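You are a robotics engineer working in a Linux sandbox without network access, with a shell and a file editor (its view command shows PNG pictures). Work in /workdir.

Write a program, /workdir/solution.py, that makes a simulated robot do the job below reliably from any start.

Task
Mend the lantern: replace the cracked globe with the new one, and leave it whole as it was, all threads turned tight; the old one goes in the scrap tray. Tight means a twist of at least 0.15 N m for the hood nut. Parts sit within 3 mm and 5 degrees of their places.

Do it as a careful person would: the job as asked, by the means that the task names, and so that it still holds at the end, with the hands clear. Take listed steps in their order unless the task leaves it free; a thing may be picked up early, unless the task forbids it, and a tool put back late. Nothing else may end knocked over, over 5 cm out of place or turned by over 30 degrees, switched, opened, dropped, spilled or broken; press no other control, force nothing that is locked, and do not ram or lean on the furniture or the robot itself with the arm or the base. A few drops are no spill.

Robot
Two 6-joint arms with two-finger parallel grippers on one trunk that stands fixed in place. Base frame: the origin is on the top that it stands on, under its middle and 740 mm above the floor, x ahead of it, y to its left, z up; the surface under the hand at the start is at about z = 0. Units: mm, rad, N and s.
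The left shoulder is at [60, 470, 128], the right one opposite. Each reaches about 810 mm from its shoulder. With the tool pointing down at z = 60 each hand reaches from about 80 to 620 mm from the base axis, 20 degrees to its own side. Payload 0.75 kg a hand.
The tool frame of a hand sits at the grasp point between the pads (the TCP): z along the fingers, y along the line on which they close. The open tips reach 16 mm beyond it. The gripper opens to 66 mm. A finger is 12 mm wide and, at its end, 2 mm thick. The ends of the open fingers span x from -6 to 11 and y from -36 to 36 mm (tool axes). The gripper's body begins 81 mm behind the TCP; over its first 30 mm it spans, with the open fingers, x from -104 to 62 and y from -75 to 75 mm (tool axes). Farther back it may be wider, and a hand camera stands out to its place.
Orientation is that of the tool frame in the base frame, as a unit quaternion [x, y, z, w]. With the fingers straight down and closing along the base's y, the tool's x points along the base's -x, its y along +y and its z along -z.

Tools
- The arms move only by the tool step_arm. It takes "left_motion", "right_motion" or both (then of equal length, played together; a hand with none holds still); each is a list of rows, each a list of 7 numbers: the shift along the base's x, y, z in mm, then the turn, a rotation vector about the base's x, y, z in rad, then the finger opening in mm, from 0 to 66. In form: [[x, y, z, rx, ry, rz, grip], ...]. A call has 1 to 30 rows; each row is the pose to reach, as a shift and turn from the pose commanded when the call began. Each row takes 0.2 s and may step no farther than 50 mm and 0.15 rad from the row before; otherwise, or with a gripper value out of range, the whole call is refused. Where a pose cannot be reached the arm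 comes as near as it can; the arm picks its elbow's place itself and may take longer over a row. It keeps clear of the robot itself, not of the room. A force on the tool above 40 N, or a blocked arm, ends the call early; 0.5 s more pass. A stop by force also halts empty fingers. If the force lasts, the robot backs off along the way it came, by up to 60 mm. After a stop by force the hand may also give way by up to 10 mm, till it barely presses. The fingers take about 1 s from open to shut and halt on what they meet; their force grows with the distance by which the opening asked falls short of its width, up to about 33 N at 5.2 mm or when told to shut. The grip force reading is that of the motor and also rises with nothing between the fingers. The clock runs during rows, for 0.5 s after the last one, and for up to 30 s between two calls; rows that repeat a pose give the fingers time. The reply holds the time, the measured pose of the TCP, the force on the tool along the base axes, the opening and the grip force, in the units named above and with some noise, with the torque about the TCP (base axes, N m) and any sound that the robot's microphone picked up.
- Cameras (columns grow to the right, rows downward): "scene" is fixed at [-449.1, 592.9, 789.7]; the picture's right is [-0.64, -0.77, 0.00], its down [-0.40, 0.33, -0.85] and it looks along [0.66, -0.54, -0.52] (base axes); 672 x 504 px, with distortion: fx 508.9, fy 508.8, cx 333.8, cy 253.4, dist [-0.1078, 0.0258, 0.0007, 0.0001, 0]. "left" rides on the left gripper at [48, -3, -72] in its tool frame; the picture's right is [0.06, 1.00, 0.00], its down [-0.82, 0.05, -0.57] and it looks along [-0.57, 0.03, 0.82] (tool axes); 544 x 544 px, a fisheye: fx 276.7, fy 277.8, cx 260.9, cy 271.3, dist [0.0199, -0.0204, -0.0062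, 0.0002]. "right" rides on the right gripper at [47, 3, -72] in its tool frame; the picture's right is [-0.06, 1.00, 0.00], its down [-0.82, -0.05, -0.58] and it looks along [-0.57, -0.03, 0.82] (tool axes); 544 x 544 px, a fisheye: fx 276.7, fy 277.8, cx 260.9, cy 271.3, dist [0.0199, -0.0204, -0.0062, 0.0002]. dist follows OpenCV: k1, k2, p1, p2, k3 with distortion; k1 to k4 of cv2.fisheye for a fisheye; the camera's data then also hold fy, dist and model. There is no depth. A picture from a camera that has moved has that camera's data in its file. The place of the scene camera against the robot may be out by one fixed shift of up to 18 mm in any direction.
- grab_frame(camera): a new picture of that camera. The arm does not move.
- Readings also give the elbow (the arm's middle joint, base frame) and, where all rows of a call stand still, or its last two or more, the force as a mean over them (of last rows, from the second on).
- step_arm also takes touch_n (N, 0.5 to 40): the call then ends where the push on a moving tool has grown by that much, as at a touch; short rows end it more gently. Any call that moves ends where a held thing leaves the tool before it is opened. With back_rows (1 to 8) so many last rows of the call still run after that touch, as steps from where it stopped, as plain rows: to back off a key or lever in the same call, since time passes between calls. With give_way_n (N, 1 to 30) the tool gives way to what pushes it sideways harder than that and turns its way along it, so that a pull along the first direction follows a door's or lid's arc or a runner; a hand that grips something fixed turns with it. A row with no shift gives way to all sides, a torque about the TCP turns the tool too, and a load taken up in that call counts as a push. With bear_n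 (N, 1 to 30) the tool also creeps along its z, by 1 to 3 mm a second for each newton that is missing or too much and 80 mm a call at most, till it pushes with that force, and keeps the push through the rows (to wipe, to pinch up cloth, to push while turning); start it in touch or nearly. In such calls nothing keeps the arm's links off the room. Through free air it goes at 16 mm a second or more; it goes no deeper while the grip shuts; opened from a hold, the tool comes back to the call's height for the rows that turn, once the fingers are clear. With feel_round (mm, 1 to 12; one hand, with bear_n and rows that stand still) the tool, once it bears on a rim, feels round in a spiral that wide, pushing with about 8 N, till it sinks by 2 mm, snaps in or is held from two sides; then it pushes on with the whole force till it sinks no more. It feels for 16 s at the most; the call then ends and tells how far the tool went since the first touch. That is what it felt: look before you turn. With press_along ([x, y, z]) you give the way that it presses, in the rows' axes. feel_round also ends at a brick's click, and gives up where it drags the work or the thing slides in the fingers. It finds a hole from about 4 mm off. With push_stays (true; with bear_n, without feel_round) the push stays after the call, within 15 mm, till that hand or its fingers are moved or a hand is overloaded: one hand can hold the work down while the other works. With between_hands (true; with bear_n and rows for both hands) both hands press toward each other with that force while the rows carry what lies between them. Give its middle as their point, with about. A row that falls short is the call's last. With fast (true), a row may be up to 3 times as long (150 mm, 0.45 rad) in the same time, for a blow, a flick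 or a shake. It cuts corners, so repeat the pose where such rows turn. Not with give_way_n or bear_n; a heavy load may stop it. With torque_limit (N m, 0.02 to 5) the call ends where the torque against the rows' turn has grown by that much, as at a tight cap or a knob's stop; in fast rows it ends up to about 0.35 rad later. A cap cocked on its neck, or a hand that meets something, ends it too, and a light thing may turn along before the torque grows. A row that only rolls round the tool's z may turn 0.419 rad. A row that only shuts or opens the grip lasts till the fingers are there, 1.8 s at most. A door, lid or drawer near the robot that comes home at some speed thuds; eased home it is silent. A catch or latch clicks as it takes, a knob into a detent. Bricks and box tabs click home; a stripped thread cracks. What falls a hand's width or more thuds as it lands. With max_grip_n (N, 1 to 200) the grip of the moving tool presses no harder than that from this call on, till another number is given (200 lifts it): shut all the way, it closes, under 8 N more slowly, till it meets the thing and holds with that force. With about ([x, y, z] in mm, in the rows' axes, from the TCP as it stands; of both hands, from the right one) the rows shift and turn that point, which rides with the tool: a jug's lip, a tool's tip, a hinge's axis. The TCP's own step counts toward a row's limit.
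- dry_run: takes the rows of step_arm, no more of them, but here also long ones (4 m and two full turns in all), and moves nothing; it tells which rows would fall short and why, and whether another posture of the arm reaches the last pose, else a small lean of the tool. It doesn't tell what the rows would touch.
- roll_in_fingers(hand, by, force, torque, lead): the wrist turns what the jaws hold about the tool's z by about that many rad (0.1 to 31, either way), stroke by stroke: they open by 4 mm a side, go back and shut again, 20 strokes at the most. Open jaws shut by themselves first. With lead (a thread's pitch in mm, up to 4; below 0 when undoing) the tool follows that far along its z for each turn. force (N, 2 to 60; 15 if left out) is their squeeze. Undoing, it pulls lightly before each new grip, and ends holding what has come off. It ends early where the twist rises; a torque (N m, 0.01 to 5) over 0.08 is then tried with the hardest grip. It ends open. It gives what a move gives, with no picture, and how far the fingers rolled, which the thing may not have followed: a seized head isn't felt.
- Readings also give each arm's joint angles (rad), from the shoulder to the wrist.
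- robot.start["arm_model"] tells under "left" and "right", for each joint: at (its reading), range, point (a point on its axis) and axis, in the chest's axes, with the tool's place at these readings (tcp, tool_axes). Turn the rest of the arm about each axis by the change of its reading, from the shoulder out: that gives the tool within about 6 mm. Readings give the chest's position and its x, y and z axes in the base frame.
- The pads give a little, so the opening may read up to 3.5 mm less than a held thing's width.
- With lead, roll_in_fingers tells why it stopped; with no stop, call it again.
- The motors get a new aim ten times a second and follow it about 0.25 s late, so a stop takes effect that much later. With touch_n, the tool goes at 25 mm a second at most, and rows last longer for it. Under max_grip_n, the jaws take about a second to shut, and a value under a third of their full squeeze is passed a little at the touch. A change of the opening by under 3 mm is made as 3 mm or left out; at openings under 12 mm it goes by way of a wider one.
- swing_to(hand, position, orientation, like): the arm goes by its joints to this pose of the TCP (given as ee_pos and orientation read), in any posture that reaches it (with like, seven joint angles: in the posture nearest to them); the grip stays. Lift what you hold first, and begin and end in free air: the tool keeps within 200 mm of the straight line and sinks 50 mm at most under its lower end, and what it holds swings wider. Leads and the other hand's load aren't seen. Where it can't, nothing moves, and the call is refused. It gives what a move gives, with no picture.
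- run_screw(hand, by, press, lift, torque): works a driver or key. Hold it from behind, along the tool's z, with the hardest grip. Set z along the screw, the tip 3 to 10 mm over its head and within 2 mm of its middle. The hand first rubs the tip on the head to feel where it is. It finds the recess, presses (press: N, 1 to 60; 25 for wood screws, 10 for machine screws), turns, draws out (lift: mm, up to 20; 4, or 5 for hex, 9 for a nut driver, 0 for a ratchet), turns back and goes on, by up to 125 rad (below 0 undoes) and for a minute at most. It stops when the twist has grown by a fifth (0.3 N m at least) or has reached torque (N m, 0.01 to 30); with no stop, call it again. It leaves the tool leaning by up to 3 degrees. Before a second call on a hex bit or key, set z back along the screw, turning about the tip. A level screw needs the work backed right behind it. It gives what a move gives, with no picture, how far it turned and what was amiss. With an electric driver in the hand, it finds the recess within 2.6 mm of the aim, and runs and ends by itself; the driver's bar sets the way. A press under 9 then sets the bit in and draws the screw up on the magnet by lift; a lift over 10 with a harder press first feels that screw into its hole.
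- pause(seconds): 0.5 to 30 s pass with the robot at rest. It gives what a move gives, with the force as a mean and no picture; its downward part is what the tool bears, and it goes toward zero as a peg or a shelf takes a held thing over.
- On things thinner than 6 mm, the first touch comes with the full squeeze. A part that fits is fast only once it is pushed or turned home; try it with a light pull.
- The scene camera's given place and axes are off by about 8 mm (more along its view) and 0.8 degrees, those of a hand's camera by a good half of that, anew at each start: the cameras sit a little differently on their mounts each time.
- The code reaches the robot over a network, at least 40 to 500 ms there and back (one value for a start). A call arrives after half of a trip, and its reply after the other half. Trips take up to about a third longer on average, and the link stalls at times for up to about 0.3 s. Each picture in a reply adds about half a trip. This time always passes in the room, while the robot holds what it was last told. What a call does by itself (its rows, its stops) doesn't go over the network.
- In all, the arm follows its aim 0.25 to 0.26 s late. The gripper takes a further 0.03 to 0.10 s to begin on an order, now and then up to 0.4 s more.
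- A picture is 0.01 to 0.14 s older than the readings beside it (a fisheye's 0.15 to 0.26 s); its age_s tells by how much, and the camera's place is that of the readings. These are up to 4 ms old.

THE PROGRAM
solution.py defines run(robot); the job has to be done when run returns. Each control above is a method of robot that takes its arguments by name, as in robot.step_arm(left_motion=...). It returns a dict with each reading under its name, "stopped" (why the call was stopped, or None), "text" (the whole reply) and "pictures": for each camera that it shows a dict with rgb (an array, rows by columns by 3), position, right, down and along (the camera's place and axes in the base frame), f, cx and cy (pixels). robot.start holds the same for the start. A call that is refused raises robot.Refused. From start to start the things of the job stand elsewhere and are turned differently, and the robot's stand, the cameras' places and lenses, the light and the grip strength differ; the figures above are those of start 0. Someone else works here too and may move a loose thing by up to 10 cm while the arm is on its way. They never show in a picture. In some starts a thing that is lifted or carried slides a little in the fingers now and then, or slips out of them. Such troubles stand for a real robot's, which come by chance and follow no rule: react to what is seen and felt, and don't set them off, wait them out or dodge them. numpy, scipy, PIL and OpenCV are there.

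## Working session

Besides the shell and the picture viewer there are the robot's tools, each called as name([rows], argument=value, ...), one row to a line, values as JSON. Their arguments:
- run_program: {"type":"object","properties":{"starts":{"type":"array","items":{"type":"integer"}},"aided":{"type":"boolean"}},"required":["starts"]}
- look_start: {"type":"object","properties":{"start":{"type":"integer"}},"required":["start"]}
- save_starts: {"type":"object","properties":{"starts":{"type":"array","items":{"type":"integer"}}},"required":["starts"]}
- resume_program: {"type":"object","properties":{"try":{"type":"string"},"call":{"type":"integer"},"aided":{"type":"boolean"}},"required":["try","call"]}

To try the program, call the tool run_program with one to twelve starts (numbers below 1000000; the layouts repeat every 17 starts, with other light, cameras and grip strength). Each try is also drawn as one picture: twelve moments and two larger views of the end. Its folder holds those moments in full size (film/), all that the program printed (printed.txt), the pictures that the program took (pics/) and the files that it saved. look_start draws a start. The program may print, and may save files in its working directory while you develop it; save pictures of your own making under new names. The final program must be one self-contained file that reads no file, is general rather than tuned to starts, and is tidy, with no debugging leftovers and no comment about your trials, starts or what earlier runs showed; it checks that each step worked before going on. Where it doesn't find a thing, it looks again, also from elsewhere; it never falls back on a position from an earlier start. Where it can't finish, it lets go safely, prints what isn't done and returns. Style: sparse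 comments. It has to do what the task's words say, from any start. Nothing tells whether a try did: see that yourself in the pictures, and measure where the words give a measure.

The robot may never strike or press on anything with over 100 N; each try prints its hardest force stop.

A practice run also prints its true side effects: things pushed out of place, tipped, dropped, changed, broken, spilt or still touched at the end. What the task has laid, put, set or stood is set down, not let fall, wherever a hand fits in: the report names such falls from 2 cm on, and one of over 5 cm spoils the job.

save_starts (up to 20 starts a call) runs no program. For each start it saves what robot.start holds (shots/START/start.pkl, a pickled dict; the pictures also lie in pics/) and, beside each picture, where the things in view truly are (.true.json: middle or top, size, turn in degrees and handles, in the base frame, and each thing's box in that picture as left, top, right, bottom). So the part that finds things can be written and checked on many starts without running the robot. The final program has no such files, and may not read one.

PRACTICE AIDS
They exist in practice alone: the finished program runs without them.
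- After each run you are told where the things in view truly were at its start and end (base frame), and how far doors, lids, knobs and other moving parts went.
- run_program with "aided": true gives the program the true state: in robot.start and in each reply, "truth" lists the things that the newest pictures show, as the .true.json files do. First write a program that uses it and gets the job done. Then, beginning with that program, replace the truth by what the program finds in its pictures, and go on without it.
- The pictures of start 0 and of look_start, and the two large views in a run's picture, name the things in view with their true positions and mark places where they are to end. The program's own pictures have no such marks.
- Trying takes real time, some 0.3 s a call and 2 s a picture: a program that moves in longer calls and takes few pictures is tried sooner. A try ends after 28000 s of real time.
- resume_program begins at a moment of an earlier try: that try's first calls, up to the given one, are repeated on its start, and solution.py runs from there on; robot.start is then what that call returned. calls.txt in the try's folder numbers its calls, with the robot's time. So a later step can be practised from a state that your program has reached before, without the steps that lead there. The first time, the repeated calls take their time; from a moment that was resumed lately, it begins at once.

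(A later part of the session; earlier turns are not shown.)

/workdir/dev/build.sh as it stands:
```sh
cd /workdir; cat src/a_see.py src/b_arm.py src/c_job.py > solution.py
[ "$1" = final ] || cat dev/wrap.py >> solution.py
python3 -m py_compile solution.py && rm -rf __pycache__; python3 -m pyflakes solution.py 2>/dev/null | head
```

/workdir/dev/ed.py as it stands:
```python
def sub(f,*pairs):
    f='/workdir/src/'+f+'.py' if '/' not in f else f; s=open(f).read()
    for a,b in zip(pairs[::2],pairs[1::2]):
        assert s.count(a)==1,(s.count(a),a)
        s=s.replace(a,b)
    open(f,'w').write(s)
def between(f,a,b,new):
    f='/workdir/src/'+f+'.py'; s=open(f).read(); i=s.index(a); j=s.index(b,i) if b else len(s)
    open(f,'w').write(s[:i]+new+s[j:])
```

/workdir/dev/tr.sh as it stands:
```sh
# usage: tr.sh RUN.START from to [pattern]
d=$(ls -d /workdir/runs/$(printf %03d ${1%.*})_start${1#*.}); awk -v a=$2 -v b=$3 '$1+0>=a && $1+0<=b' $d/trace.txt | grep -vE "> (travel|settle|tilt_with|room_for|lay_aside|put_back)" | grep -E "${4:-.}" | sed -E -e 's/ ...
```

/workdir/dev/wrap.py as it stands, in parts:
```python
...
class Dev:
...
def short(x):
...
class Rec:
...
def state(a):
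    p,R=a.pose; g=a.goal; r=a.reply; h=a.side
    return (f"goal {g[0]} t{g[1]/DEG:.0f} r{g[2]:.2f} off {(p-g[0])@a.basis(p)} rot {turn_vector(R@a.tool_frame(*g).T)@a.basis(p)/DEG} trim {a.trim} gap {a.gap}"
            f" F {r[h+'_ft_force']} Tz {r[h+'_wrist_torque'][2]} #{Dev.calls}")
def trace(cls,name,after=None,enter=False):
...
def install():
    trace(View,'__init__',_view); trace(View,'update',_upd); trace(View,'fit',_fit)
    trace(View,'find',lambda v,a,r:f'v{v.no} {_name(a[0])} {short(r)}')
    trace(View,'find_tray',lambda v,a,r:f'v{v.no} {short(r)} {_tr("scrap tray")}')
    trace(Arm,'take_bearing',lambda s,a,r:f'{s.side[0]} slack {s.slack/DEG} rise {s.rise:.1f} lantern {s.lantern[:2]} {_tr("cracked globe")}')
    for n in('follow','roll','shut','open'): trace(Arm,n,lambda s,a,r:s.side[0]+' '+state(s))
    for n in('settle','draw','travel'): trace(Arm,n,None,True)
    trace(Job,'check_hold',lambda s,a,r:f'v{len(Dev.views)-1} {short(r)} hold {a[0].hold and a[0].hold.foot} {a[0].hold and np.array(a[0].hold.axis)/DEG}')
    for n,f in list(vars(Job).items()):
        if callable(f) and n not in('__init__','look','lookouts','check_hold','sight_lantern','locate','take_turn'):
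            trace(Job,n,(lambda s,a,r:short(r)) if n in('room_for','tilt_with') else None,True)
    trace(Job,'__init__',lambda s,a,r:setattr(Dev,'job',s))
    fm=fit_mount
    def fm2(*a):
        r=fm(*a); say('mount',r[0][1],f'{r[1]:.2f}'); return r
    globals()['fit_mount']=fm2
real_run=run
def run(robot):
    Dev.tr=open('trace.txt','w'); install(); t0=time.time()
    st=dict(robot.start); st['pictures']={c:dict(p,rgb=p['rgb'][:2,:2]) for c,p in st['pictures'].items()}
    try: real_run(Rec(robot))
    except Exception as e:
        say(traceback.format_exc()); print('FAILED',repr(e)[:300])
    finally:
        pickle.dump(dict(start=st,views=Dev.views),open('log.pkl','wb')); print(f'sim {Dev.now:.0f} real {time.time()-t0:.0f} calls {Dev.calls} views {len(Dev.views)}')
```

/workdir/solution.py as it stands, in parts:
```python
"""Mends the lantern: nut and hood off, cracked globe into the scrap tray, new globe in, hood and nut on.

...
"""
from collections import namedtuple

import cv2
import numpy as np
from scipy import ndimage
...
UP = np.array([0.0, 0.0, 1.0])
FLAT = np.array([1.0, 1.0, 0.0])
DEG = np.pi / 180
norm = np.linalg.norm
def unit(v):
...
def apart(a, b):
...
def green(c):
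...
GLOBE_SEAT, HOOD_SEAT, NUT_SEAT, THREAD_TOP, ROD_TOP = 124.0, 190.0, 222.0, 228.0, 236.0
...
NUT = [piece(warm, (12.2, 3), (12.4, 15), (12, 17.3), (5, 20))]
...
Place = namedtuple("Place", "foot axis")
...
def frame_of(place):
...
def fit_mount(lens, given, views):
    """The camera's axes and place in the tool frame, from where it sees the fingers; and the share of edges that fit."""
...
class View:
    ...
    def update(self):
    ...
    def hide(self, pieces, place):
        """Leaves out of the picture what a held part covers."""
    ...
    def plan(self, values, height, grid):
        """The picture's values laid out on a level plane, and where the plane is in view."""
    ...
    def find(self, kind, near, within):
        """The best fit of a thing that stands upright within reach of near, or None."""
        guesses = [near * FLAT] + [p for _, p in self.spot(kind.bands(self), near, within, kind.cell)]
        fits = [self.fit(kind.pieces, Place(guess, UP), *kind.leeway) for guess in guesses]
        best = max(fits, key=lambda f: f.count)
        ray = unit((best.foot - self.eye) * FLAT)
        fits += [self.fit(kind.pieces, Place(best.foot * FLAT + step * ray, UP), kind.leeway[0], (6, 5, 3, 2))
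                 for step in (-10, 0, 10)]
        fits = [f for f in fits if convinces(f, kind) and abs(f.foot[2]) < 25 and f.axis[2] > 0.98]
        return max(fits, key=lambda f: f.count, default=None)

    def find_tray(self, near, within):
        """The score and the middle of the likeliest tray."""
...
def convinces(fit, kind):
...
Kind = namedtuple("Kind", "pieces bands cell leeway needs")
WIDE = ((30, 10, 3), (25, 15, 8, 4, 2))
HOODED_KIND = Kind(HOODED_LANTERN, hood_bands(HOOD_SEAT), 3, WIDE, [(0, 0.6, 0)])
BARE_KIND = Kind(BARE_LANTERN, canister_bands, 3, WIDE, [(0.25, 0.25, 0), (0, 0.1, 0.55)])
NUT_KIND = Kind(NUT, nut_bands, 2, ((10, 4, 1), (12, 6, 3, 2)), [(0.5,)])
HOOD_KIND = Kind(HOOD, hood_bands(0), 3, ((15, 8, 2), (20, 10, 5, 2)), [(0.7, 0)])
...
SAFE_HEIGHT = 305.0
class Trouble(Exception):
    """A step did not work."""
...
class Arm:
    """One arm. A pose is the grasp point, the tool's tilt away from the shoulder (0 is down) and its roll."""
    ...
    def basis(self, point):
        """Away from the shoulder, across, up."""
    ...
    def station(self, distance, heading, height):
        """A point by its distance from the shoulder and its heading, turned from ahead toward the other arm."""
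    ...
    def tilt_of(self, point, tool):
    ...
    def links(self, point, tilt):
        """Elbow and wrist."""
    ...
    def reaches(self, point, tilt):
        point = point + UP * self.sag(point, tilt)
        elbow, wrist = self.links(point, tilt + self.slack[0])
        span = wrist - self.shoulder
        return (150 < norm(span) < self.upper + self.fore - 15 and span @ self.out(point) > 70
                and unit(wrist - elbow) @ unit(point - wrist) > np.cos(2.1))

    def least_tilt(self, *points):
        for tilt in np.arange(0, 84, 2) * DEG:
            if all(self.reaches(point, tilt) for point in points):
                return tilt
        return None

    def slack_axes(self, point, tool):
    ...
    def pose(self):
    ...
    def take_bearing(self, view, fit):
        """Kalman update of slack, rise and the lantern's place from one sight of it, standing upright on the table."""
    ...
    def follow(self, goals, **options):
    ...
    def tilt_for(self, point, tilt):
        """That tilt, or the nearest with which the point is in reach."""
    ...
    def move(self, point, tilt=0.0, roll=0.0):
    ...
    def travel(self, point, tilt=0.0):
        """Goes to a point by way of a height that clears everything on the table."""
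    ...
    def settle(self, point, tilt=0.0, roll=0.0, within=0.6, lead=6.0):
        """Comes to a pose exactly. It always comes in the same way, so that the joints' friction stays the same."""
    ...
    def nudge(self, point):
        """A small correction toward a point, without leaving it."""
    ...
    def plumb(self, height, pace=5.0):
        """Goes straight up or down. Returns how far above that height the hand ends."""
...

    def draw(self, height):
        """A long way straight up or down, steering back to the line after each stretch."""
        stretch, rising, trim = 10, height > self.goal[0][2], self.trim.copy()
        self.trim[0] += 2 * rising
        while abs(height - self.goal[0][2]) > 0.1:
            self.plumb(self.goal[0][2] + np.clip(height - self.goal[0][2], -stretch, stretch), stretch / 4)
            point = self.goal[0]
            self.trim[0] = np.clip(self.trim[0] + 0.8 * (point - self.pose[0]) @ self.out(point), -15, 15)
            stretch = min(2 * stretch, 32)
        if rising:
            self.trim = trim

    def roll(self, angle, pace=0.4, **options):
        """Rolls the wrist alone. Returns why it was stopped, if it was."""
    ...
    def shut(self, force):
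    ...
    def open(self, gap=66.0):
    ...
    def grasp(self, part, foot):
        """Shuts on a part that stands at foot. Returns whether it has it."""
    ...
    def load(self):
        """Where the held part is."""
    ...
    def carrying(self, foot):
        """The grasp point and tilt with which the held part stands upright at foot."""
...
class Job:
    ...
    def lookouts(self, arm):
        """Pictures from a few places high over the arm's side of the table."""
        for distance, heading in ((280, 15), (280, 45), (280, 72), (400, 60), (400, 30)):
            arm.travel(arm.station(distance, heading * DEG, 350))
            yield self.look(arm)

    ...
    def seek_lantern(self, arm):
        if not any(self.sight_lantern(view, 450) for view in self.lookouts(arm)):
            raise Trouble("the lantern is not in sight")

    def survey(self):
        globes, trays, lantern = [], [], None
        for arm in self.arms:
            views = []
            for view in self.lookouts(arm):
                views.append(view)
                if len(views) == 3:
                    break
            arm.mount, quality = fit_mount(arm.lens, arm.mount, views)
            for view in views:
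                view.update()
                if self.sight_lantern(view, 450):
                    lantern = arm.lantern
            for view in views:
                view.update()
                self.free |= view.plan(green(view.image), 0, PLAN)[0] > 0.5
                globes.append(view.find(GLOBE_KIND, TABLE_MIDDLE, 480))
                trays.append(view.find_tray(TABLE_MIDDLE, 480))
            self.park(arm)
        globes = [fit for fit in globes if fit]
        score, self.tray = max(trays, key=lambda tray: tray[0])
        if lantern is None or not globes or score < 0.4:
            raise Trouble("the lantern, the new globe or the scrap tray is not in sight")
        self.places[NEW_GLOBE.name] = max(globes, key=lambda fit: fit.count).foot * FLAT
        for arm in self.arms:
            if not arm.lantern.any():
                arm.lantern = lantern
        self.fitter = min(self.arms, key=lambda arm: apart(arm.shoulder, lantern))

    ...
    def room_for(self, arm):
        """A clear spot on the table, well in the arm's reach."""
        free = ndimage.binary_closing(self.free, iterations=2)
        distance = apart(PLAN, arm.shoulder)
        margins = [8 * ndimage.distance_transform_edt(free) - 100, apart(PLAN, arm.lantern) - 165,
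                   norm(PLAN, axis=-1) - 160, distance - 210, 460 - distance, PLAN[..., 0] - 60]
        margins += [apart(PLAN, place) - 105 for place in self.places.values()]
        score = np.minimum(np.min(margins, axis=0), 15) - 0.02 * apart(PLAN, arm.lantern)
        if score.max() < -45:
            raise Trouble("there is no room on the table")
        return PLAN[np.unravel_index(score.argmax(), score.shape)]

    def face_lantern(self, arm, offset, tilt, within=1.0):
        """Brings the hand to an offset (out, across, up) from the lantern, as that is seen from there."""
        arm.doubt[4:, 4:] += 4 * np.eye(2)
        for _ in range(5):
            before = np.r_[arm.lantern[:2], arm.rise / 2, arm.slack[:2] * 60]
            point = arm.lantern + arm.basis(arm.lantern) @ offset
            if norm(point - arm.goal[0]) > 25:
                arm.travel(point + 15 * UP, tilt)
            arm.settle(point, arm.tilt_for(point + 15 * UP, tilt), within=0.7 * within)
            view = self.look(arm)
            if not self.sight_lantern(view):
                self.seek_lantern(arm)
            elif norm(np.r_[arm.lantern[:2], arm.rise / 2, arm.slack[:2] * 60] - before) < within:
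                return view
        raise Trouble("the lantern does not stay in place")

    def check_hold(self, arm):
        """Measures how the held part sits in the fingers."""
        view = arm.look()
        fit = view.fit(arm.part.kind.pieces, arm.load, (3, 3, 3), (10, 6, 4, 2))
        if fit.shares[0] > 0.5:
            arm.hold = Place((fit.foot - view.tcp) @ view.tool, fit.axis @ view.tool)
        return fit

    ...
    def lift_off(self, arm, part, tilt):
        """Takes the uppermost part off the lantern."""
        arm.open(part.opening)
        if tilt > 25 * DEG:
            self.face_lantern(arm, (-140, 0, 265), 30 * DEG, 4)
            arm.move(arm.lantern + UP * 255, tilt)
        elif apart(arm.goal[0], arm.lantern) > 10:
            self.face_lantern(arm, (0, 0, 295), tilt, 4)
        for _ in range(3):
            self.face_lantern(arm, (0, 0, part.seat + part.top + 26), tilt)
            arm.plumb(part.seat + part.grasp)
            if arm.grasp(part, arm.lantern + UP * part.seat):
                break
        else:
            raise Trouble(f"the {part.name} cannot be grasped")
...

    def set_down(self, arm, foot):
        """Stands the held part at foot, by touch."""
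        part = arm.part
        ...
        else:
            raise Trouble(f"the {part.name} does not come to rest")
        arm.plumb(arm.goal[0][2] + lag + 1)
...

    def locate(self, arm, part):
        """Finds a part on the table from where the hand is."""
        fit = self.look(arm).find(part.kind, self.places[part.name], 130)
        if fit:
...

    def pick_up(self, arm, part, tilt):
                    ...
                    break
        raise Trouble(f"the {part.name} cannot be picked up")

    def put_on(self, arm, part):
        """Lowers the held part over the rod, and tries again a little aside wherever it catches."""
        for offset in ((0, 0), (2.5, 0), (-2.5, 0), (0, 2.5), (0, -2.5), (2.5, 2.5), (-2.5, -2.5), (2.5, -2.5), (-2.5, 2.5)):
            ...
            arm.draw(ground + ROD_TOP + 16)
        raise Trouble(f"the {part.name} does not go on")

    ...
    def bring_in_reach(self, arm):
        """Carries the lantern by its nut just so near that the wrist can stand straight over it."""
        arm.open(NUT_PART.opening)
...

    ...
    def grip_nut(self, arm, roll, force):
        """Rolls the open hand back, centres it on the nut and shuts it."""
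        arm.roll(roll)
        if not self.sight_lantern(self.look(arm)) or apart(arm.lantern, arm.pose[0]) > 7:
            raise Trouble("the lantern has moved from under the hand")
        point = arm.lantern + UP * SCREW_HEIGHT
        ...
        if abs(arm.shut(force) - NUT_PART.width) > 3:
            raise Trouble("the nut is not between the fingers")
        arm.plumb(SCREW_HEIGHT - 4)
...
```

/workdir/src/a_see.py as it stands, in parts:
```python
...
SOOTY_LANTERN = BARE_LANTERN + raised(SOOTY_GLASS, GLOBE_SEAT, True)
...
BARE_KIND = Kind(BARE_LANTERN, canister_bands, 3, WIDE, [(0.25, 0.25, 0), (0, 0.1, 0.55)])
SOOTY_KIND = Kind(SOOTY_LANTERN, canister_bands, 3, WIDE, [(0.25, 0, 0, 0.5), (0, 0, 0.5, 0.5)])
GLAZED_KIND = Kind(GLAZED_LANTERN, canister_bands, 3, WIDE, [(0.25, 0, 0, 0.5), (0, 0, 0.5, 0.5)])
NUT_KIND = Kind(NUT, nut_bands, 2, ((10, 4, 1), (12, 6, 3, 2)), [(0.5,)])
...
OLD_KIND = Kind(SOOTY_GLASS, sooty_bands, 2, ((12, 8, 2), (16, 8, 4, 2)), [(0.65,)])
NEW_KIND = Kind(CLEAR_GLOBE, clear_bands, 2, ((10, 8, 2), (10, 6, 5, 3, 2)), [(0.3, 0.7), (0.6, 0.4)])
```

```bash
cd /workdir; python3 - <<'E'
exec(open('dev/ed.py').read())
sub('a_see','''        best = max(fits, key=lambda f: f.count)
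        middle = (best.foot + best.axis * kind.pieces[-1].profile[0, 1]) * FLAT
        ray = unit((middle - self.eye) * FLAT)
        fits += [self.fit(kind.pieces, Place(middle + step * ray, UP), spread, (6, 5, 3, 2)) for step in (-10, 0, 10)]
''','''        best = max(fits, key=lambda f: f.count)
        middle = (best.foot + best.axis * kind.pieces[-1].profile[0, 1]) * FLAT
        ray = unit((middle - self.eye) * FLAT)
        starts = [Place(best.foot, best.axis)] + [Place(middle + step * ray, UP) for step in (-10, 0, 10)]
        fits = [self.fit(kind.pieces, start, spread, (6, 5, 3, 2)) for start in starts]
''',
'''SOOTY_KIND = Kind(SOOTY_LANTERN, canister_bands, 3, WIDE, [(0.25, 0, 0, 0.5), (0, 0, 0.5, 0.5)])''',
'''SOOTY_KIND = Kind(SOOTY_LANTERN, canister_bands, 3, WIDE, [(0.4, 0, 0, 0.35), (0, 0.5, 0.5, 0.3)])''',
'''[(0.25, 0, 0, 0.5), (0, 0, 0.5, 0.5)])
NUT''','''[(0.4, 0, 0, 0.5), (0, 0.4, 0.5, 0.5)])
NUT''',
'[(0.25, 0.25, 0), (0, 0.1, 0.55)]','[(0.4, 0.4, 0), (0, 0.4, 0.55)]')
sub('a_see','from collections import namedtuple\n','from collections import namedtuple\nfrom dataclasses import dataclass\nfrom functools import partial\n')
sub('b_arm','''        return (150 < norm(span) < self.upper + self.fore - 15 and span @ self.out(point) > 70
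                and unit(wrist - elbow) @ unit(point - wrist) > np.cos(2.1))

    def least_tilt(self, *points):
        for tilt in np.arange(0, 84, 2) * DEG:
            if all(self.reaches(point, tilt) for point in points):
                return tilt
        return None
''','''        bend = self.tilt_of(point, frame_of(Place(elbow, unit(wrist - elbow)))) - tilt - self.slack[0]
        return 150 < norm(span) < self.upper + self.fore - 15 and span @ self.out(point) > 70 and 0.15 < bend < 2.1

    def clearance(self, point, tilt):
        """How near the middle of the forearm and hand comes to the lantern's tip."""
        elbow, wrist = self.links(point, tilt)
        line = np.vstack([np.linspace(elbow, wrist, 60), np.linspace(wrist, point, 40)])
        return norm(line - self.lantern - UP * np.minimum(line[:, 2:], ROD_TOP), axis=1).min()
''',
'''    def draw(self, height):''','''    def sink_to(self, height):
        """Goes down until the hand itself is at that height."""
        lag = self.plumb(height + 3) + 3
        if lag > 1.5:
            self.plumb(self.goal[0][2] - min(lag, 12))

    def touch_down(self, depth):
        """Lowers the held part in small steps until it rests on something. Returns whether it does within depth."""
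        free = self.plumb(self.goal[0][2] - 4, 2)
        for _ in range(int(depth / 3)):
            lag = self.plumb(self.goal[0][2] - 3, 2)
            if lag > free + 3.5:
                return True
            free = min(free + 0.3, lag)
        return False

    def draw(self, height):''')
E
cat > src/c_job.py <<'E'


# ---------------------------------------------------------------- the job

@dataclass(eq=False)
class Part:
    """A loose part. Its top and grasp point lie above its foot; seat is where its foot rests on the lantern."""
    name: str
    kind: Kind
    width: float
    opening: float
    force: float
    top: float
    grasp: float
    seat: float
    least_tilt: float = 0.0


NUT_PART = Part("nut", NUT_KIND, 23.4, 46, 20, 20, 20, THREAD_TOP)
HOOD_PART = Part("hood", HOOD_KIND, 35, 58, 18, 32, 33, HOOD_SEAT)
OLD_GLOBE = Part("cracked globe", OLD_KIND, 57.5, 66, 12, 70, 52, GLOBE_SEAT)
NEW_GLOBE = Part("new globe", NEW_KIND, 57.5, 66, 12, 70, 52, GLOBE_SEAT, 16 * DEG)

TABLE_MIDDLE = np.array([250.0, 0, 0])
PLAN = np.stack(np.meshgrid(np.arange(-200, 800, 8.0), np.arange(-700, 700, 8.0), [0.0], indexing="ij"), -1)[:, :, 0]
STROKE, SCREW_HEIGHT, SCREW_REACH = 2.75, 243.0, 472.0
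AIMS = [(0, 0), (2.5, 0), (-2.5, 0), (0, 2.5), (0, -2.5), (3, 3), (-3, -3), (3, -3), (-3, 3)]


class Job:
    def __init__(self, robot):
        self.arms = [Arm(robot, side) for side in ("right", "left")]
        self.fitter = self.tray = None
        self.fitted, self.places = [OLD_GLOBE, HOOD_PART, NUT_PART], {}
        self.threaded, self.scrapped, self.tight = True, False, False
        self.shifted = np.zeros(3)
        self.free = np.zeros(PLAN.shape[:2], bool)

    # ---- looking

    def lookouts(self, arm):
        """Pictures from a few places high over the arm's side of the table."""
        for distance, heading in ((280, 15), (280, 45), (280, 72), (400, 60), (400, 30)):
            arm.travel(arm.station(distance, heading * DEG, 350))
            yield self.look(arm)

    def look(self, arm):
        view = arm.look()
        if arm.part:
            view.hide(arm.part.kind.pieces, arm.load)
        return view

    def lantern_kind(self):
        for part, kind in ((HOOD_PART, HOODED_KIND), (OLD_GLOBE, SOOTY_KIND), (NEW_GLOBE, GLAZED_KIND)):
            if part in self.fitted:
                return kind
        return BARE_KIND

    def sight_lantern(self, view, within=130):
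        arm, kind = view.arm, self.lantern_kind()
        near = arm.lantern if within < 200 else TABLE_MIDDLE
        fit = view.find(kind, near, within)
        if not fit or fit.shares[0] < 0.3:
            guess = (fit.foot + 200 * fit.axis) * FLAT if fit else near
            fit = view.fit(kind.pieces, Place(guess, UP), (4, 0.7, 0.05), (12, 6, 4, 2))
            fit = fit if convinces(fit, kind) else None
        if fit:
            arm.take_bearing(view, fit)
        return fit

    def seek_lantern(self, arm):
        if not any(self.sight_lantern(view, 450) for view in self.lookouts(arm)):
            raise Trouble("the lantern is not in sight")

    def survey(self):
        globes, trays, lantern = [], [], None
        for arm in self.arms:
            views = []
            for view in self.lookouts(arm):
                views.append(view)
                if len(views) == 3:
                    break
            arm.mount, quality = fit_mount(arm.lens, arm.mount, views)
            for view in views:
                view.update()
                if self.sight_lantern(view, 450):
                    lantern = arm.lantern
            for view in views:
                view.update()
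                self.free |= view.plan(green(view.image), 0, PLAN)[0] > 0.5
                globes.append(view.find(NEW_KIND, TABLE_MIDDLE, 480))
                trays.append(view.find_tray(TABLE_MIDDLE, 480))
            self.park(arm)
        globes = [fit for fit in globes if fit]
        score, self.tray = max(trays, key=lambda tray: tray[0])
        if lantern is None or not globes or score < 0.45:
            raise Trouble("the lantern, the new globe or the scrap tray is not in sight")
        self.places[NEW_GLOBE] = max(globes, key=lambda fit: fit.count).foot * FLAT
        for arm in self.arms:
            if not arm.lantern.any():
                arm.lantern = lantern
        self.fitter = min(self.arms, key=lambda arm: apart(arm.shoulder, lantern))

    def face_lantern(self, arm, offset, tilt, within=1.0):
        """Brings the hand to an offset (out, across, up) from the lantern, as that is seen from there."""
        arm.doubt[4:, 4:] += 4 * np.eye(2)
        for _ in range(6):
            before = np.r_[arm.lantern[:2], arm.rise / 2, arm.slack[:2] * 60]
            point = arm.lantern + arm.basis(arm.lantern) @ offset
            if norm(point - arm.goal[0]) > 25:
                arm.travel(point + 15 * UP, tilt)
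            arm.settle(point, arm.tilt_for(point + 15 * UP, tilt), within=0.7 * within)
            view = self.look(arm)
            if not self.sight_lantern(view):
                self.seek_lantern(arm)
            elif norm(np.r_[arm.lantern[:2], arm.rise / 2, arm.slack[:2] * 60] - before) < within:
                return view
        raise Trouble("the lantern does not stay in place")

    def approach_lantern(self, arm):
        """Looks at the lantern from a safe height before the hand comes near."""
        if apart(arm.goal[0], arm.lantern) > 10:
            self.face_lantern(arm, (-70, 0, 292), 0, 5)

    def check_hold(self, arm):
        """Measures how the held part sits in the fingers."""
        view = arm.look()
        fit = max((view.fit(arm.part.kind.pieces, arm.load, spread, reaches)
                   for spread, reaches in (((3, 3, 3), (10, 6, 4, 2)), ((8, 8, 8), (30, 20, 10, 6, 4, 2)))),
                  key=lambda fit: fit.count)
        if fit.shares.max() > 0.45:
            arm.hold = Place((fit.foot - view.tcp) @ view.tool, fit.axis @ view.tool)
        return fit

    def locate(self, arm, part):
        """Finds a part on the table from where the hand is."""
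        fit = self.look(arm).find(part.kind, self.places[part], 130)
        if fit:
            self.places[part] = fit.foot * FLAT
        return fit

    def locate_tray(self, arm):
        for out, across in ((-40, 150), (-40, -150), (-130, 150), (-130, -150)):
            point = self.tray + arm.basis(self.tray) @ [out, across * np.sign(arm.shoulder[1]), SAFE_HEIGHT]
            arm.travel(point - arm.out(point) * max(0, apart(point, arm.shoulder) - 520))
            score, middle = self.look(arm).find_tray(self.tray, 140)
            if score > 0.55:
                self.tray = middle
                return
        raise Trouble("the scrap tray is not in sight")

    # ---- planning

    def park(self, arm):
        arm.travel(arm.station(250, 8 * DEG, 360))

    def take_turn(self, arm):
        for other in self.arms:
            if other is not arm and other.goal[0][2] < 355:
                self.park(other)

    def room_for(self, arm):
        """A clear spot on the table, well in the arm's reach."""
        free = ndimage.binary_closing(self.free, iterations=2)
        distance = apart(PLAN, arm.shoulder)
        margins = [8 * ndimage.distance_transform_edt(free) - 90, apart(PLAN, arm.lantern) - 165,
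                   norm(PLAN, axis=-1) - 160, distance - 210, 460 - distance, PLAN[..., 0] - 60]
        margins += [apart(PLAN, place) - 105 for place in self.places.values()]
        score = np.minimum(np.min(margins, axis=0), 15) - 0.02 * apart(PLAN, arm.lantern)
        if score.max() < -45:
            raise Trouble("there is no room on the table")
        return PLAN[np.unravel_index(score.argmax(), score.shape)]

    def way_for(self, part, feet, arms, lantern=True):
        """The arm and the tilt that best serve a part at these places and, if asked, on the lantern."""
        ways = []
        for arm in arms:
            points = [foot + UP * part.grasp for foot in feet]
            high = [arm.lantern + UP * (ROD_TOP + 26 + part.grasp)] * lantern
            for tilt in np.arange(0, 62, 2) * DEG:
                room = min([arm.clearance(point, tilt) for point in points] + [70])
                if room > 42 and all(arm.reaches(point, tilt) for point in points + high):
                    far = max(apart(point, arm.shoulder) for point in points + high)
                    ways.append((room - 30 * abs(tilt - part.least_tilt) - far / 50, arm, tilt))
        if not ways:
            raise Trouble(f"no arm can move the {part.name}")
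        return max(ways, key=lambda way: way[0])[1:]

    def holder(self, part):
        return next((arm for arm in self.arms if arm.part is part), None)

    # ---- moving parts

    def lift_off(self, arm, part, tilt):
        """Takes the uppermost part off the lantern."""
        self.take_turn(arm)
        arm.open(part.opening)
        self.approach_lantern(arm)
        above = part.seat + part.top + 26
        if apart(arm.goal[0], arm.lantern) > 10:
            arm.move(arm.lantern + UP * max(above + 15, 268), tilt)
        self.face_lantern(arm, (0, 0, above), tilt)
        arm.sink_to(part.seat + part.grasp)
        if not arm.grasp(part, arm.lantern + UP * part.seat):
            raise Trouble(f"the {part.name} is not between the fingers")
        self.fitted.remove(part)
        arm.draw(arm.carrying(arm.lantern + UP * (ROD_TOP + 16))[0][2])
        self.check_hold(arm)

    def pick_up(self, arm, part, tilt):
        self.take_turn(arm)
        arm.open(part.opening)
        arm.travel(self.places[part] + UP * (part.top + 100), tilt)
        fit = self.locate(arm, part)
        for _ in range(4):
            if not fit:
                break
            near = fit.foot
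            arm.travel(near + UP * (part.top + 39), tilt)
            arm.settle(near + UP * (part.top + 24), tilt)
            fit = self.locate(arm, part)
            if fit and norm((fit.foot - near) * [1, 1, 0.4]) < 1.5:
                arm.sink_to(fit.foot[2] + part.grasp)
                if not arm.grasp(part, fit.foot):
                    break
                del self.places[part]
                arm.plumb(arm.goal[0][2] + 40)
                self.check_hold(arm)
                return
        raise Trouble(f"the {part.name} cannot be picked up")

    def set_down(self, arm, foot):
        """Stands the held part at foot, by touch."""
        part = arm.part
        point, tilt = arm.carrying(foot + 50 * UP)
        arm.travel(point, tilt)
        self.check_hold(arm)
        arm.settle(*arm.carrying(foot + 16 * UP), within=1.5)
        if not arm.touch_down(30):
            raise Trouble(f"the {part.name} does not come to rest")
        self.places[part] = arm.load.foot * FLAT
        self.let_go(arm, foot[2] + part.top + 60)

    def let_go(self, arm, height):
        arm.plumb(arm.goal[0][2] + 4)
        arm.open(arm.part.opening)
        arm.draw(height)

    def put_on(self, arm, part):
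        """Lowers the held part over the rod, and tries again a little aside wherever it catches."""
        clear = ROD_TOP + 14
        for aim in AIMS:
            point, tilt = arm.carrying(arm.lantern + UP * clear)
            for across in (70, -70) if part is HOOD_PART else (0,):
                self.face_lantern(arm, (0, across, point[2]), tilt, 3)
            self.check_hold(arm)
            offset = arm.basis(arm.lantern) @ [*aim, 0]
            point, tilt = arm.carrying(arm.lantern + offset + UP * clear)
            arm.move(point + 15 * UP, tilt)
            arm.settle(point, tilt, within=1)
            start = {NEW_GLOBE: 143, HOOD_PART: 219, NUT_PART: 245}[part]
            arm.draw(arm.carrying(arm.lantern + UP * start)[0][2])
            for _ in range(2):
                self.check_hold(arm)
                if part is not HOOD_PART:
                    self.sight_lantern(self.look(arm))
                point, tilt = arm.carrying(arm.lantern + offset + UP * start)
                if apart(point, arm.pose[0]) < 0.7:
                    break
                arm.settle(point, tilt, lead=3)
            rests = arm.touch_down(start - part.seat + 9)
            self.check_hold(arm)
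            if rests and arm.load.foot[2] < part.seat + 4:
                self.let_go(arm, 275)
                self.fitted.append(part)
                return
            arm.draw(arm.carrying(arm.lantern + UP * clear)[0][2])
        raise Trouble(f"the {part.name} does not go on")

    # ---- the nut's thread

    def bring_in_reach(self, arm):
        """Carries the lantern by its nut just so near that the wrist can stand straight over it."""
        if apart(arm.lantern, arm.shoulder) > SCREW_REACH:
            self.carry_lantern(arm.out(arm.lantern) * (SCREW_REACH - 15 - apart(arm.lantern, arm.shoulder)))

    def carry_lantern(self, way):
        arm = self.fitter
        tilt = max(arm.tilt_for(arm.lantern + shift + 270 * UP, 0) for shift in (0, way))
        arm.move(arm.lantern + UP * 275, tilt)
        self.face_lantern(arm, (0, 0, NUT_SEAT + 17), tilt)
        arm.shut(30)
        point = arm.goal[0]
        arm.plumb(point[2] + 20, 3)
        arm.follow([(point + 20 * UP + way * f, tilt, 0) for f in np.linspace(0, 1, int(norm(way) / 4) + 2)])
        arm.plumb(point[2], 2)
        arm.open(NUT_PART.opening)
        self.shifted = self.shifted + way
        for each in self.arms:
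            each.lantern = each.lantern + way
        arm.plumb(275)

    def grip_nut(self, arm, roll, force):
        """Rolls the open hand back, centres it on the nut and shuts it."""
        arm.roll(roll)
        if not self.sight_lantern(self.look(arm)) or apart(arm.lantern, arm.pose[0]) > 7:
            raise Trouble("the lantern has moved from under the hand")
        point = arm.lantern + UP * SCREW_HEIGHT
        for _ in range(3):
            if norm((point - arm.pose[0]) * [1, 1, 0.6]) < 1.8:
                break
            arm.nudge(point)
        if abs(arm.shut(force) - NUT_PART.width) > 3:
            raise Trouble("the nut is not between the fingers")
        arm.plumb(SCREW_HEIGHT - 4)

    def free_nut(self, arm):
        arm.plumb(SCREW_HEIGHT)
        arm.open(NUT_PART.opening)

    def over_nut(self, arm):
        if apart(arm.goal[0], arm.lantern) > 10:
            arm.move(arm.lantern + UP * 275)
        self.face_lantern(arm, (0, 0, SCREW_HEIGHT), 0)

    def unscrew(self):
        arm = self.fitter
        arm.open(NUT_PART.opening)
        self.approach_lantern(arm)
        self.bring_in_reach(arm)
        self.over_nut(arm)
        for _ in range(8):
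            self.grip_nut(arm, STROKE, 20)
            arm.roll(-STROKE)
            self.free_nut(arm)
        arm.roll(0)
        self.threaded = False

    def screw_on(self):
        arm = self.fitter
        arm.open(NUT_PART.opening)
        self.approach_lantern(arm)
        self.over_nut(arm)
        for _ in range(5):
            self.grip_nut(arm, -STROKE, 12)
            arm.roll(STROKE)
            self.free_nut(arm)
        for _ in range(4):
            self.grip_nut(arm, -STROKE, 20)
            for angle in np.arange(-STROKE + 0.25, STROKE + 0.01, 0.25):
                arm.roll(angle, 0.13)
                if abs(arm.reply[arm.side + "_wrist_torque"][2]) > 0.33:
                    self.free_nut(arm)
                    arm.roll(0)
                    arm.plumb(275)
                    self.sight_lantern(self.look(arm))
                    self.tight = True
                    return
            self.free_nut(arm)
        raise Trouble("the nut does not get tight")

    # ---- the steps

    def lay_aside(self, part):
        arm = self.fitter
        if part in self.fitted:
            self.lift_off(arm, part, self.way_for(part, [], [arm])[1])
        self.set_down(arm, self.room_for(arm))

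    def spot_in_tray(self, arm):
        return self.tray - 10 * arm.out(self.tray) + 4 * UP

    def scrap_old_globe(self):
        arm = self.holder(OLD_GLOBE)
        if not arm:
            in_lantern = OLD_GLOBE in self.fitted
            feet = [self.spot_in_tray(self.fitter)] + ([] if in_lantern else [self.places[OLD_GLOBE]])
            arm, tilt = self.way_for(OLD_GLOBE, feet, self.arms, in_lantern)
            (self.lift_off if in_lantern else self.pick_up)(arm, OLD_GLOBE, tilt)
        self.locate_tray(arm)
        self.set_down(arm, self.spot_in_tray(arm))
        self.scrapped = True

    def fit(self, part):
        arm = self.holder(part)
        if not arm:
            arm, tilt = self.way_for(part, [self.places[part]], self.arms)
            self.pick_up(arm, part, tilt)
        self.put_on(arm, part)

    def carry_back(self):
        self.carry_lantern(-self.shifted)

    def next_step(self):
        if not self.fitter:
            return self.survey
        if NEW_GLOBE not in self.fitted:
            if self.threaded:
                return self.unscrew
            for part in (NUT_PART, HOOD_PART):
                if part not in self.places:
                    return partial(self.lay_aside, part)
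            if not self.scrapped:
                return self.scrap_old_globe
        for part in (NEW_GLOBE, HOOD_PART, NUT_PART):
            if part not in self.fitted:
                return partial(self.fit, part)
        if not self.tight:
            return self.screw_on
        return self.carry_back if self.shifted.any() else None

    def mend(self):
        while step := self.next_step():
            step()
        for arm in self.arms:
            self.park(arm)


def run(robot):
    Job(robot).mend()
E
python3 - <<'E'
exec(open('/workdir/dev/ed.py').read())
sub('/workdir/dev/wrap.py',
"('__init__','look','lookouts','check_hold','sight_lantern','locate','take_turn')","('__init__','look','lookouts','check_hold','sight_lantern','locate','take_turn','lantern_kind','holder','next_step','spot_in_tray','mend','approach_lantern')",
"('room_for','tilt_with')","('room_for','way_for')",
"    trace(Job,'__init__'","""    trace(Arm,'touch_down',lambda s,a,r:f'{r} foot {s.load.foot} lantern {s.lantern[:2]}')
    trace(Job,'next_step',lambda s,a,r:checkpoint(s,r))
    trace(Job,'__init__'""",
"real_run=run\n","""def job_state(j):
    nm=lambda p:p and p.name
    A=[{k:(nm(v) if k=='part' else tuple(v) if isinstance(v,Place) else v) for k,v in vars(a).items() if k not in('robot','lens','reply')} for a in j.arms]
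    J={k:v for k,v in vars(j).items() if k!='arms'}
    J.update(fitter=j.fitter and j.arms.index(j.fitter),fitted=[p.name for p in j.fitted],places={p.name:v for p,v in j.places.items()})
    return dict(A=A,J=J,calls=Dev.calls,start=Dev.start)
def checkpoint(j,r):
    if j.fitter: pickle.dump(job_state(j),open(f'ck_{Dev.calls}.pkl','wb'))
    f=getattr(r,'func',r); return f'CK {Dev.calls} {f and f.__name__} {short(getattr(r,"args",""))}'
def resumed(robot,S):
    now=robot.start; robot.start=S['start']; j=Job(robot); P={p.name:p for p in(NUT_PART,HOOD_PART,OLD_GLOBE,NEW_GLOBE)}; P[None]=None
    for a,d in zip(j.arms,S['A']):
        vars(a).update(d); a.part=P[d['part']]; a.hold=d['hold'] and Place(*d['hold'])
    J=S['J']; vars(j).update(J); j.fitter=j.arms[J['fitter']]; j.fitted=[P[n] for n in J['fitted']]; j.places={P[n]:v for n,v in J['places'].items()}
    Dev.calls=S['calls']; Dev.start=S['start']
    return j
RESUME=None
real_run=run
""",
"""    st=dict(robot.start); st['pictures']={c:dict(p,rgb=p['rgb'][:2,:2]) for c,p in st['pictures'].items()}
    try: real_run(Rec(robot))
""","""    st=dict(robot.start); st['pictures']={c:dict(p,rgb=p['rgb'][:2,:2]) for c,p in (st.get('pictures') or {}).items()}; Dev.start=st
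    if RESUME:
        import base64,zlib; S=pickle.loads(zlib.decompress(base64.b64decode(RESUME))); r=Rec(robot); j=resumed(r,S); st=Dev.start
        Job.__init__=lambda s,robot:vars(s).update(vars(j)) or setattr(Dev,'job',s)
    try: real_run(Rec(robot))
""")
sub('/workdir/dev/tr.sh','tilt_with','way_for')
E
cat > dev/resume.sh <<'E'
# usage: resume.sh RUN.START CALLS [probe]
cd /workdir; bash dev/build.sh; d=$(ls -d runs/$(printf %03d ${1%.*})_start${1#*.})
[ -n "$3" ] && cat dev/$3.py >> solution.py
python3 -c "
import base64,zlib;print('RESUME=',repr(base64.b64encode(zlib.compress(open('$d/ck_$2.pkl','rb').read()))))" >> solution.py
E
bash dev/build.sh; head -5 runs/019_start5/calls.txt; grep -c . runs/019_start5/calls.txt; cat runs/019_start5/printed.txt | tail -3
```

```text
1 2.4 s step_arm
2 2.6 s grab_frame
3 5.1 s step_arm
4 5.3 s grab_frame
5 7.6 s step_arm
180
FAILED Trouble('the left arm was stopped: out of reach')
sim 306 real 593 calls 180 views 30
```

run_program(starts=[5,1,0,4], aided=true)

```text
start 5: the program ran to its end; ended at 186 s after 109 calls; force stops 0; side effects: none; picture: runs/020_start5/film.png
truly, at the start (base frame, mm): canister lantern middle [256.0, -134.0, 118.0], turned -68.0 degrees; new globe middle [82.0, -221.0, 35.0], turned -15.0 degrees; lantern hood middle [243.0, -139.0, 206.0], turned -68.0 degrees; hood nut middle [243.0, -139.0, 232.0], turned -68.0 degrees; cracked globe middle [243.0, -139.0, 159.0], turned -68.0 degrees; scrap tray top [287.0, 79.0, 4.0], turned -122.0 degrees; leaflet middle [463.0, -509.0, 133.0], turned -93.0 degrees
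truly, at the end (base frame, mm): canister lantern middle [254.0, -133.0, 118.0], turned -66.0 degrees; new globe middle [82.0, -221.0, 35.0], turned -15.0 degrees; lantern hood middle [242.0, -138.0, 206.0], turned -66.0 degrees; hood nut middle [298.0, -267.0, 13.0], turned 149.0 degrees; cracked globe middle [242.0, -139.0, 159.0], turned -66.0 degrees; scrap tray top [287.0, 79.0, 4.0], turned -122.0 degrees; scrap tray middle [287.0, 79.0, 14.0], turned -122.0 degrees; leaflet middle [463.0, -509.0, 133.0], turned -93.0 degrees
FAILED Slipped('the nut slipped out of the right hand')
sim 186 real 495 calls 109 views 18

start 1: the program ran to its end; ended at 340 s after 201 calls; force stops 0; side effects: none; picture: runs/020_start1/film.png
truly, at the start (base frame, mm): canister lantern middle [266.0, -38.0, 118.0], turned -66.0 degrees; new globe middle [60.0, -262.0, 35.0], turned -72.0 degrees; lantern hood middle [253.0, -44.0, 206.0], turned -66.0 degrees; hood nut middle [253.0, -44.0, 232.0], turned -66.0 degrees; cracked globe middle [253.0, -44.0, 159.0], turned -66.0 degrees; scrap tray top [206.0, 161.0, 4.0], turned -93.0 degrees; leaflet middle [419.0, -385.0, 133.0], turned -82.0 degrees
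truly, at the end (base frame, mm): canister lantern middle [259.0, -42.0, 118.0], turned -56.0 degrees; new globe middle [60.0, -262.0, 35.0], turned -72.0 degrees; lantern hood middle [95.0, -139.0, 16.0], turned -31.0 degrees; hood nut middle [210.0, -225.0, 10.0], turned -85.0 degrees; cracked globe middle [202.0, 148.0, 39.0], turned -45.0 degrees; scrap tray top [206.0, 161.0, 4.0], turned -93.0 degrees; scrap tray middle [206.0, 161.0, 14.0], turned -93.0 degrees
FAILED Trouble('the right arm was stopped: out of reach')
sim 340 real 825 calls 201 views 29

start 0: the program ran to its end; ended at 969 s after 496 calls; force stops 0; side effects: none; picture: runs/020_start0/film.png
truly, at the start (base frame, mm): canister lantern middle [178.0, -130.0, 118.0], turned -40.0 degrees; new globe middle [166.0, -319.0, 35.0], turned 104.0 degrees; lantern hood middle [169.0, -141.0, 206.0], turned -40.0 degrees; hood nut middle [169.0, -141.0, 232.0], turned -40.0 degrees; cracked globe middle [169.0, -141.0, 159.0], turned -40.0 degrees; scrap tray top [235.0, 155.0, 4.0], turned -110.0 degrees; leaflet middle [445.0, -377.0, 133.0], turned -79.0 degrees
truly, at the end (base frame, mm): canister lantern middle [183.0, -147.0, 118.0], turned -67.0 degrees; new globe middle [171.0, -154.0, 159.0], turned 93.0 degrees; lantern hood middle [171.0, -154.0, 206.0], turned -64.0 degrees; hood nut middle [170.0, -153.0, 232.0], turned -86.0 degrees; cracked globe middle [230.0, 140.0, 39.0], turned -36.0 degrees; scrap tray top [235.0, 155.0, 4.0], turned -110.0 degrees; leaflet middle [445.0, -377.0, 133.0], turned -79.0 degrees
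sim 969 real 1915 calls 496 views 71

start 4: the program ran to its end; ended at 424 s after 223 calls; force stops 0; side effects: none; picture: runs/020_start4/film.png
truly, at the start (base frame, mm): canister lantern middle [315.0, 18.0, 118.0], turned -177.0 degrees; new globe middle [328.0, -231.0, 35.0], turned -55.0 degrees; lantern hood middle [314.0, 32.0, 206.0], turned -177.0 degrees; hood nut middle [314.0, 32.0, 232.0], turned -177.0 degrees; cracked globe middle [314.0, 32.0, 159.0], turned -177.0 degrees; scrap tray top [466.0, 257.0, 4.0], turned -77.0 degrees; scrap tray middle [466.0, 257.0, 14.0], turned -77.0 degrees
truly, at the end (base frame, mm): canister lantern middle [289.0, 62.0, 118.0], turned -176.0 degrees; new globe middle [328.0, -231.0, 35.0], turned -55.0 degrees; lantern hood middle [291.0, 257.0, 16.0], turned -157.0 degrees; hood nut middle [120.0, 144.0, 10.0], turned 175.0 degrees; cracked globe middle [462.0, 258.0, 39.0], turned -144.0 degrees; scrap tray top [466.0, 257.0, 4.0], turned -77.0 degrees; leaflet middle [651.0, -166.0, 133.0], turned -106.0 degrees
FAILED Trouble('the left arm was stopped: out of reach')
sim 423 real 933 calls 223 views 33
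```

```bash
cd /workdir; bash dev/tr.sh 20.5 160 200 | grep -v "> draw" | tail -14 | cut -c1-150; for s in 1 4; do grep -B5 -m1 "!!" runs/020_start$s/trace.txt | sed 's/  */ /g' | cut -c1-190; done
```

```text
 174.8 r [237. -132.7 274.] t0 off [0.2 -0.5 -0.1] rot [-0.1 0.4 -0.2] trim [-2.3 -2.4 -1.2] gap 46.2 Tz -0.02
 174.8 find v16 HOODED_KIND Fit([237.1 -136.9 0.3] tilt[0.1 0.9] [0.97 0.93 0.] n153)
 174.8 take_bearing r slack [2.5 -0.6 -1.4] rise -3.2 lantern [237.3 -133.3] true [242.0, -139.0, 159.0] tilt 0
 177.4 r [237. -132.7 251.] t0 off [-0.9 -0.4 -0.8] rot [-0. 0.1 -0.3] trim [-2.3 -2.4 -1.2] gap 46.2 Tz -0.06
 178.5 r [237. -132.7 248.8] t0 off [-1. -0.6 -0.7] rot [-0. 0.1 -0.3] trim [-2.3 -2.4 -1.2] gap 46.2 Tz -0.09
 180.1 shut r [237. -132.7 248.8] t0 off [-1.2 -0.7 -0.7] rot [-0. 0.1 -0.3] trim [-2.3 -2.4 -1.2] gap 23.7 Tz -0.04
 182.0 r [237. -132.7 258.8] t0 off [-2.4 -1.1 -0.2] rot [-0.1 0.2 -0.3] trim [-0.3 -2.4 -1.2] gap 23.7 Tz 0.01
 183.4 r [237. -132.7 272.2] t0 off [-0.5 -1.1 2.4] rot [-0.2 -0.3 -0.2] trim [1.6 -2.4 -1.2] gap 23.7 Tz 0.02
 183.4 check_hold v17 Fit([237.8 -133.1 253.5] tilt[0.1 -1.2] [0.6] n27) hold [-0.4 0.2 21.] [0.7 -0.8 -57.3]
 183.4 room_for [336. -284. 0.]
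 183.4 > set_down R [336. -284. 0.] 
 186.2 !! step_arm stopped in row 6 (right hand): the held thing left the tool; the commanded pose is now the measured one None
 186.2 !! text heard: thud
 186.2 Traceback (most recent call last):
 333.5 follow r goal [203.4 151.3 58.5] t18 r0.00 off [-2.9 -0.1 -3.9] rot [ 0.1 0. -0.1] trim [ 5.3 -3.6 7.5] gap 57.0 F [0.0, 0.2, -3.4] Tz -0.09 #197
 334.4 open r goal [203.4 151.3 58.5] t18 r0.00 off [-3.7 -0.1 -3.8] rot [ 0.2 0.3 -0. ] trim [ 5.3 -3.6 7.5] gap 65.8 F [-0.1, 0.9, -3.9] Tz -0.07 #198
 334.4 > draw 134.00 
 336.2 follow r goal [203.4 151.3 68.5] t18 r0.00 off [ 1.4 -0.2 11.9] rot [ 0.1 -1.1 -0.1] trim [ 7.3 -3.6 7.5] gap 65.8 F [-5.7, -18.4, -2.8] Tz -0.06 #199
 338.1 follow r goal [203.4 151.3 88.5] t18 r0.00 off [ 0.5 -0.7 12. ] rot [ 0.1 -1. -0. ] trim [ 6.2 -3.6 7.5] gap 65.8 F [-3.5, -17.4, -3.9] Tz -0.04 #200
 340.0 !! text right hand out of reach, approached as far as the arm can: row 5 (row 5: the arm is stretched; short by 5.0 mm and 0.0 rad)
 417.6 find v32 NEW_KIND Fit([ 331.7 -227.4 -1.6] tilt[-0. 0.5] [0.96 0.99] n130)
 417.6 > travel [ 331.7 -227.4 107.4] 0.91 
 420.2 follow l goal [ 331.7 -227.4 107.4] t58 r0.00 off [-2.3 -3.8 -2.3] rot [ 0.3 1. -0.2] trim [ 3.9 -3. -3.2] gap 65.3 F [-4.8, 13.5, 0.7] Tz -0.01 #221
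 420.2 > settle [ 331.7 -227.4 92.4] 0.91 
 422.4 follow l goal [ 331.7 -227.4 92.4] t52 r0.00 off [ -1.9 -1.5 -20.8] rot [0.1 1.8 0.1] trim [ 3.9 -3. -3.2] gap 65.3 F [8.4, -20.5, -1.6] Tz 0.04 #222
 423.4 !! text left hand out of reach, approached as far as the arm can: row 1 (row 1: the arm is stretched; short by 7.0 mm and 0.0 rad)
```

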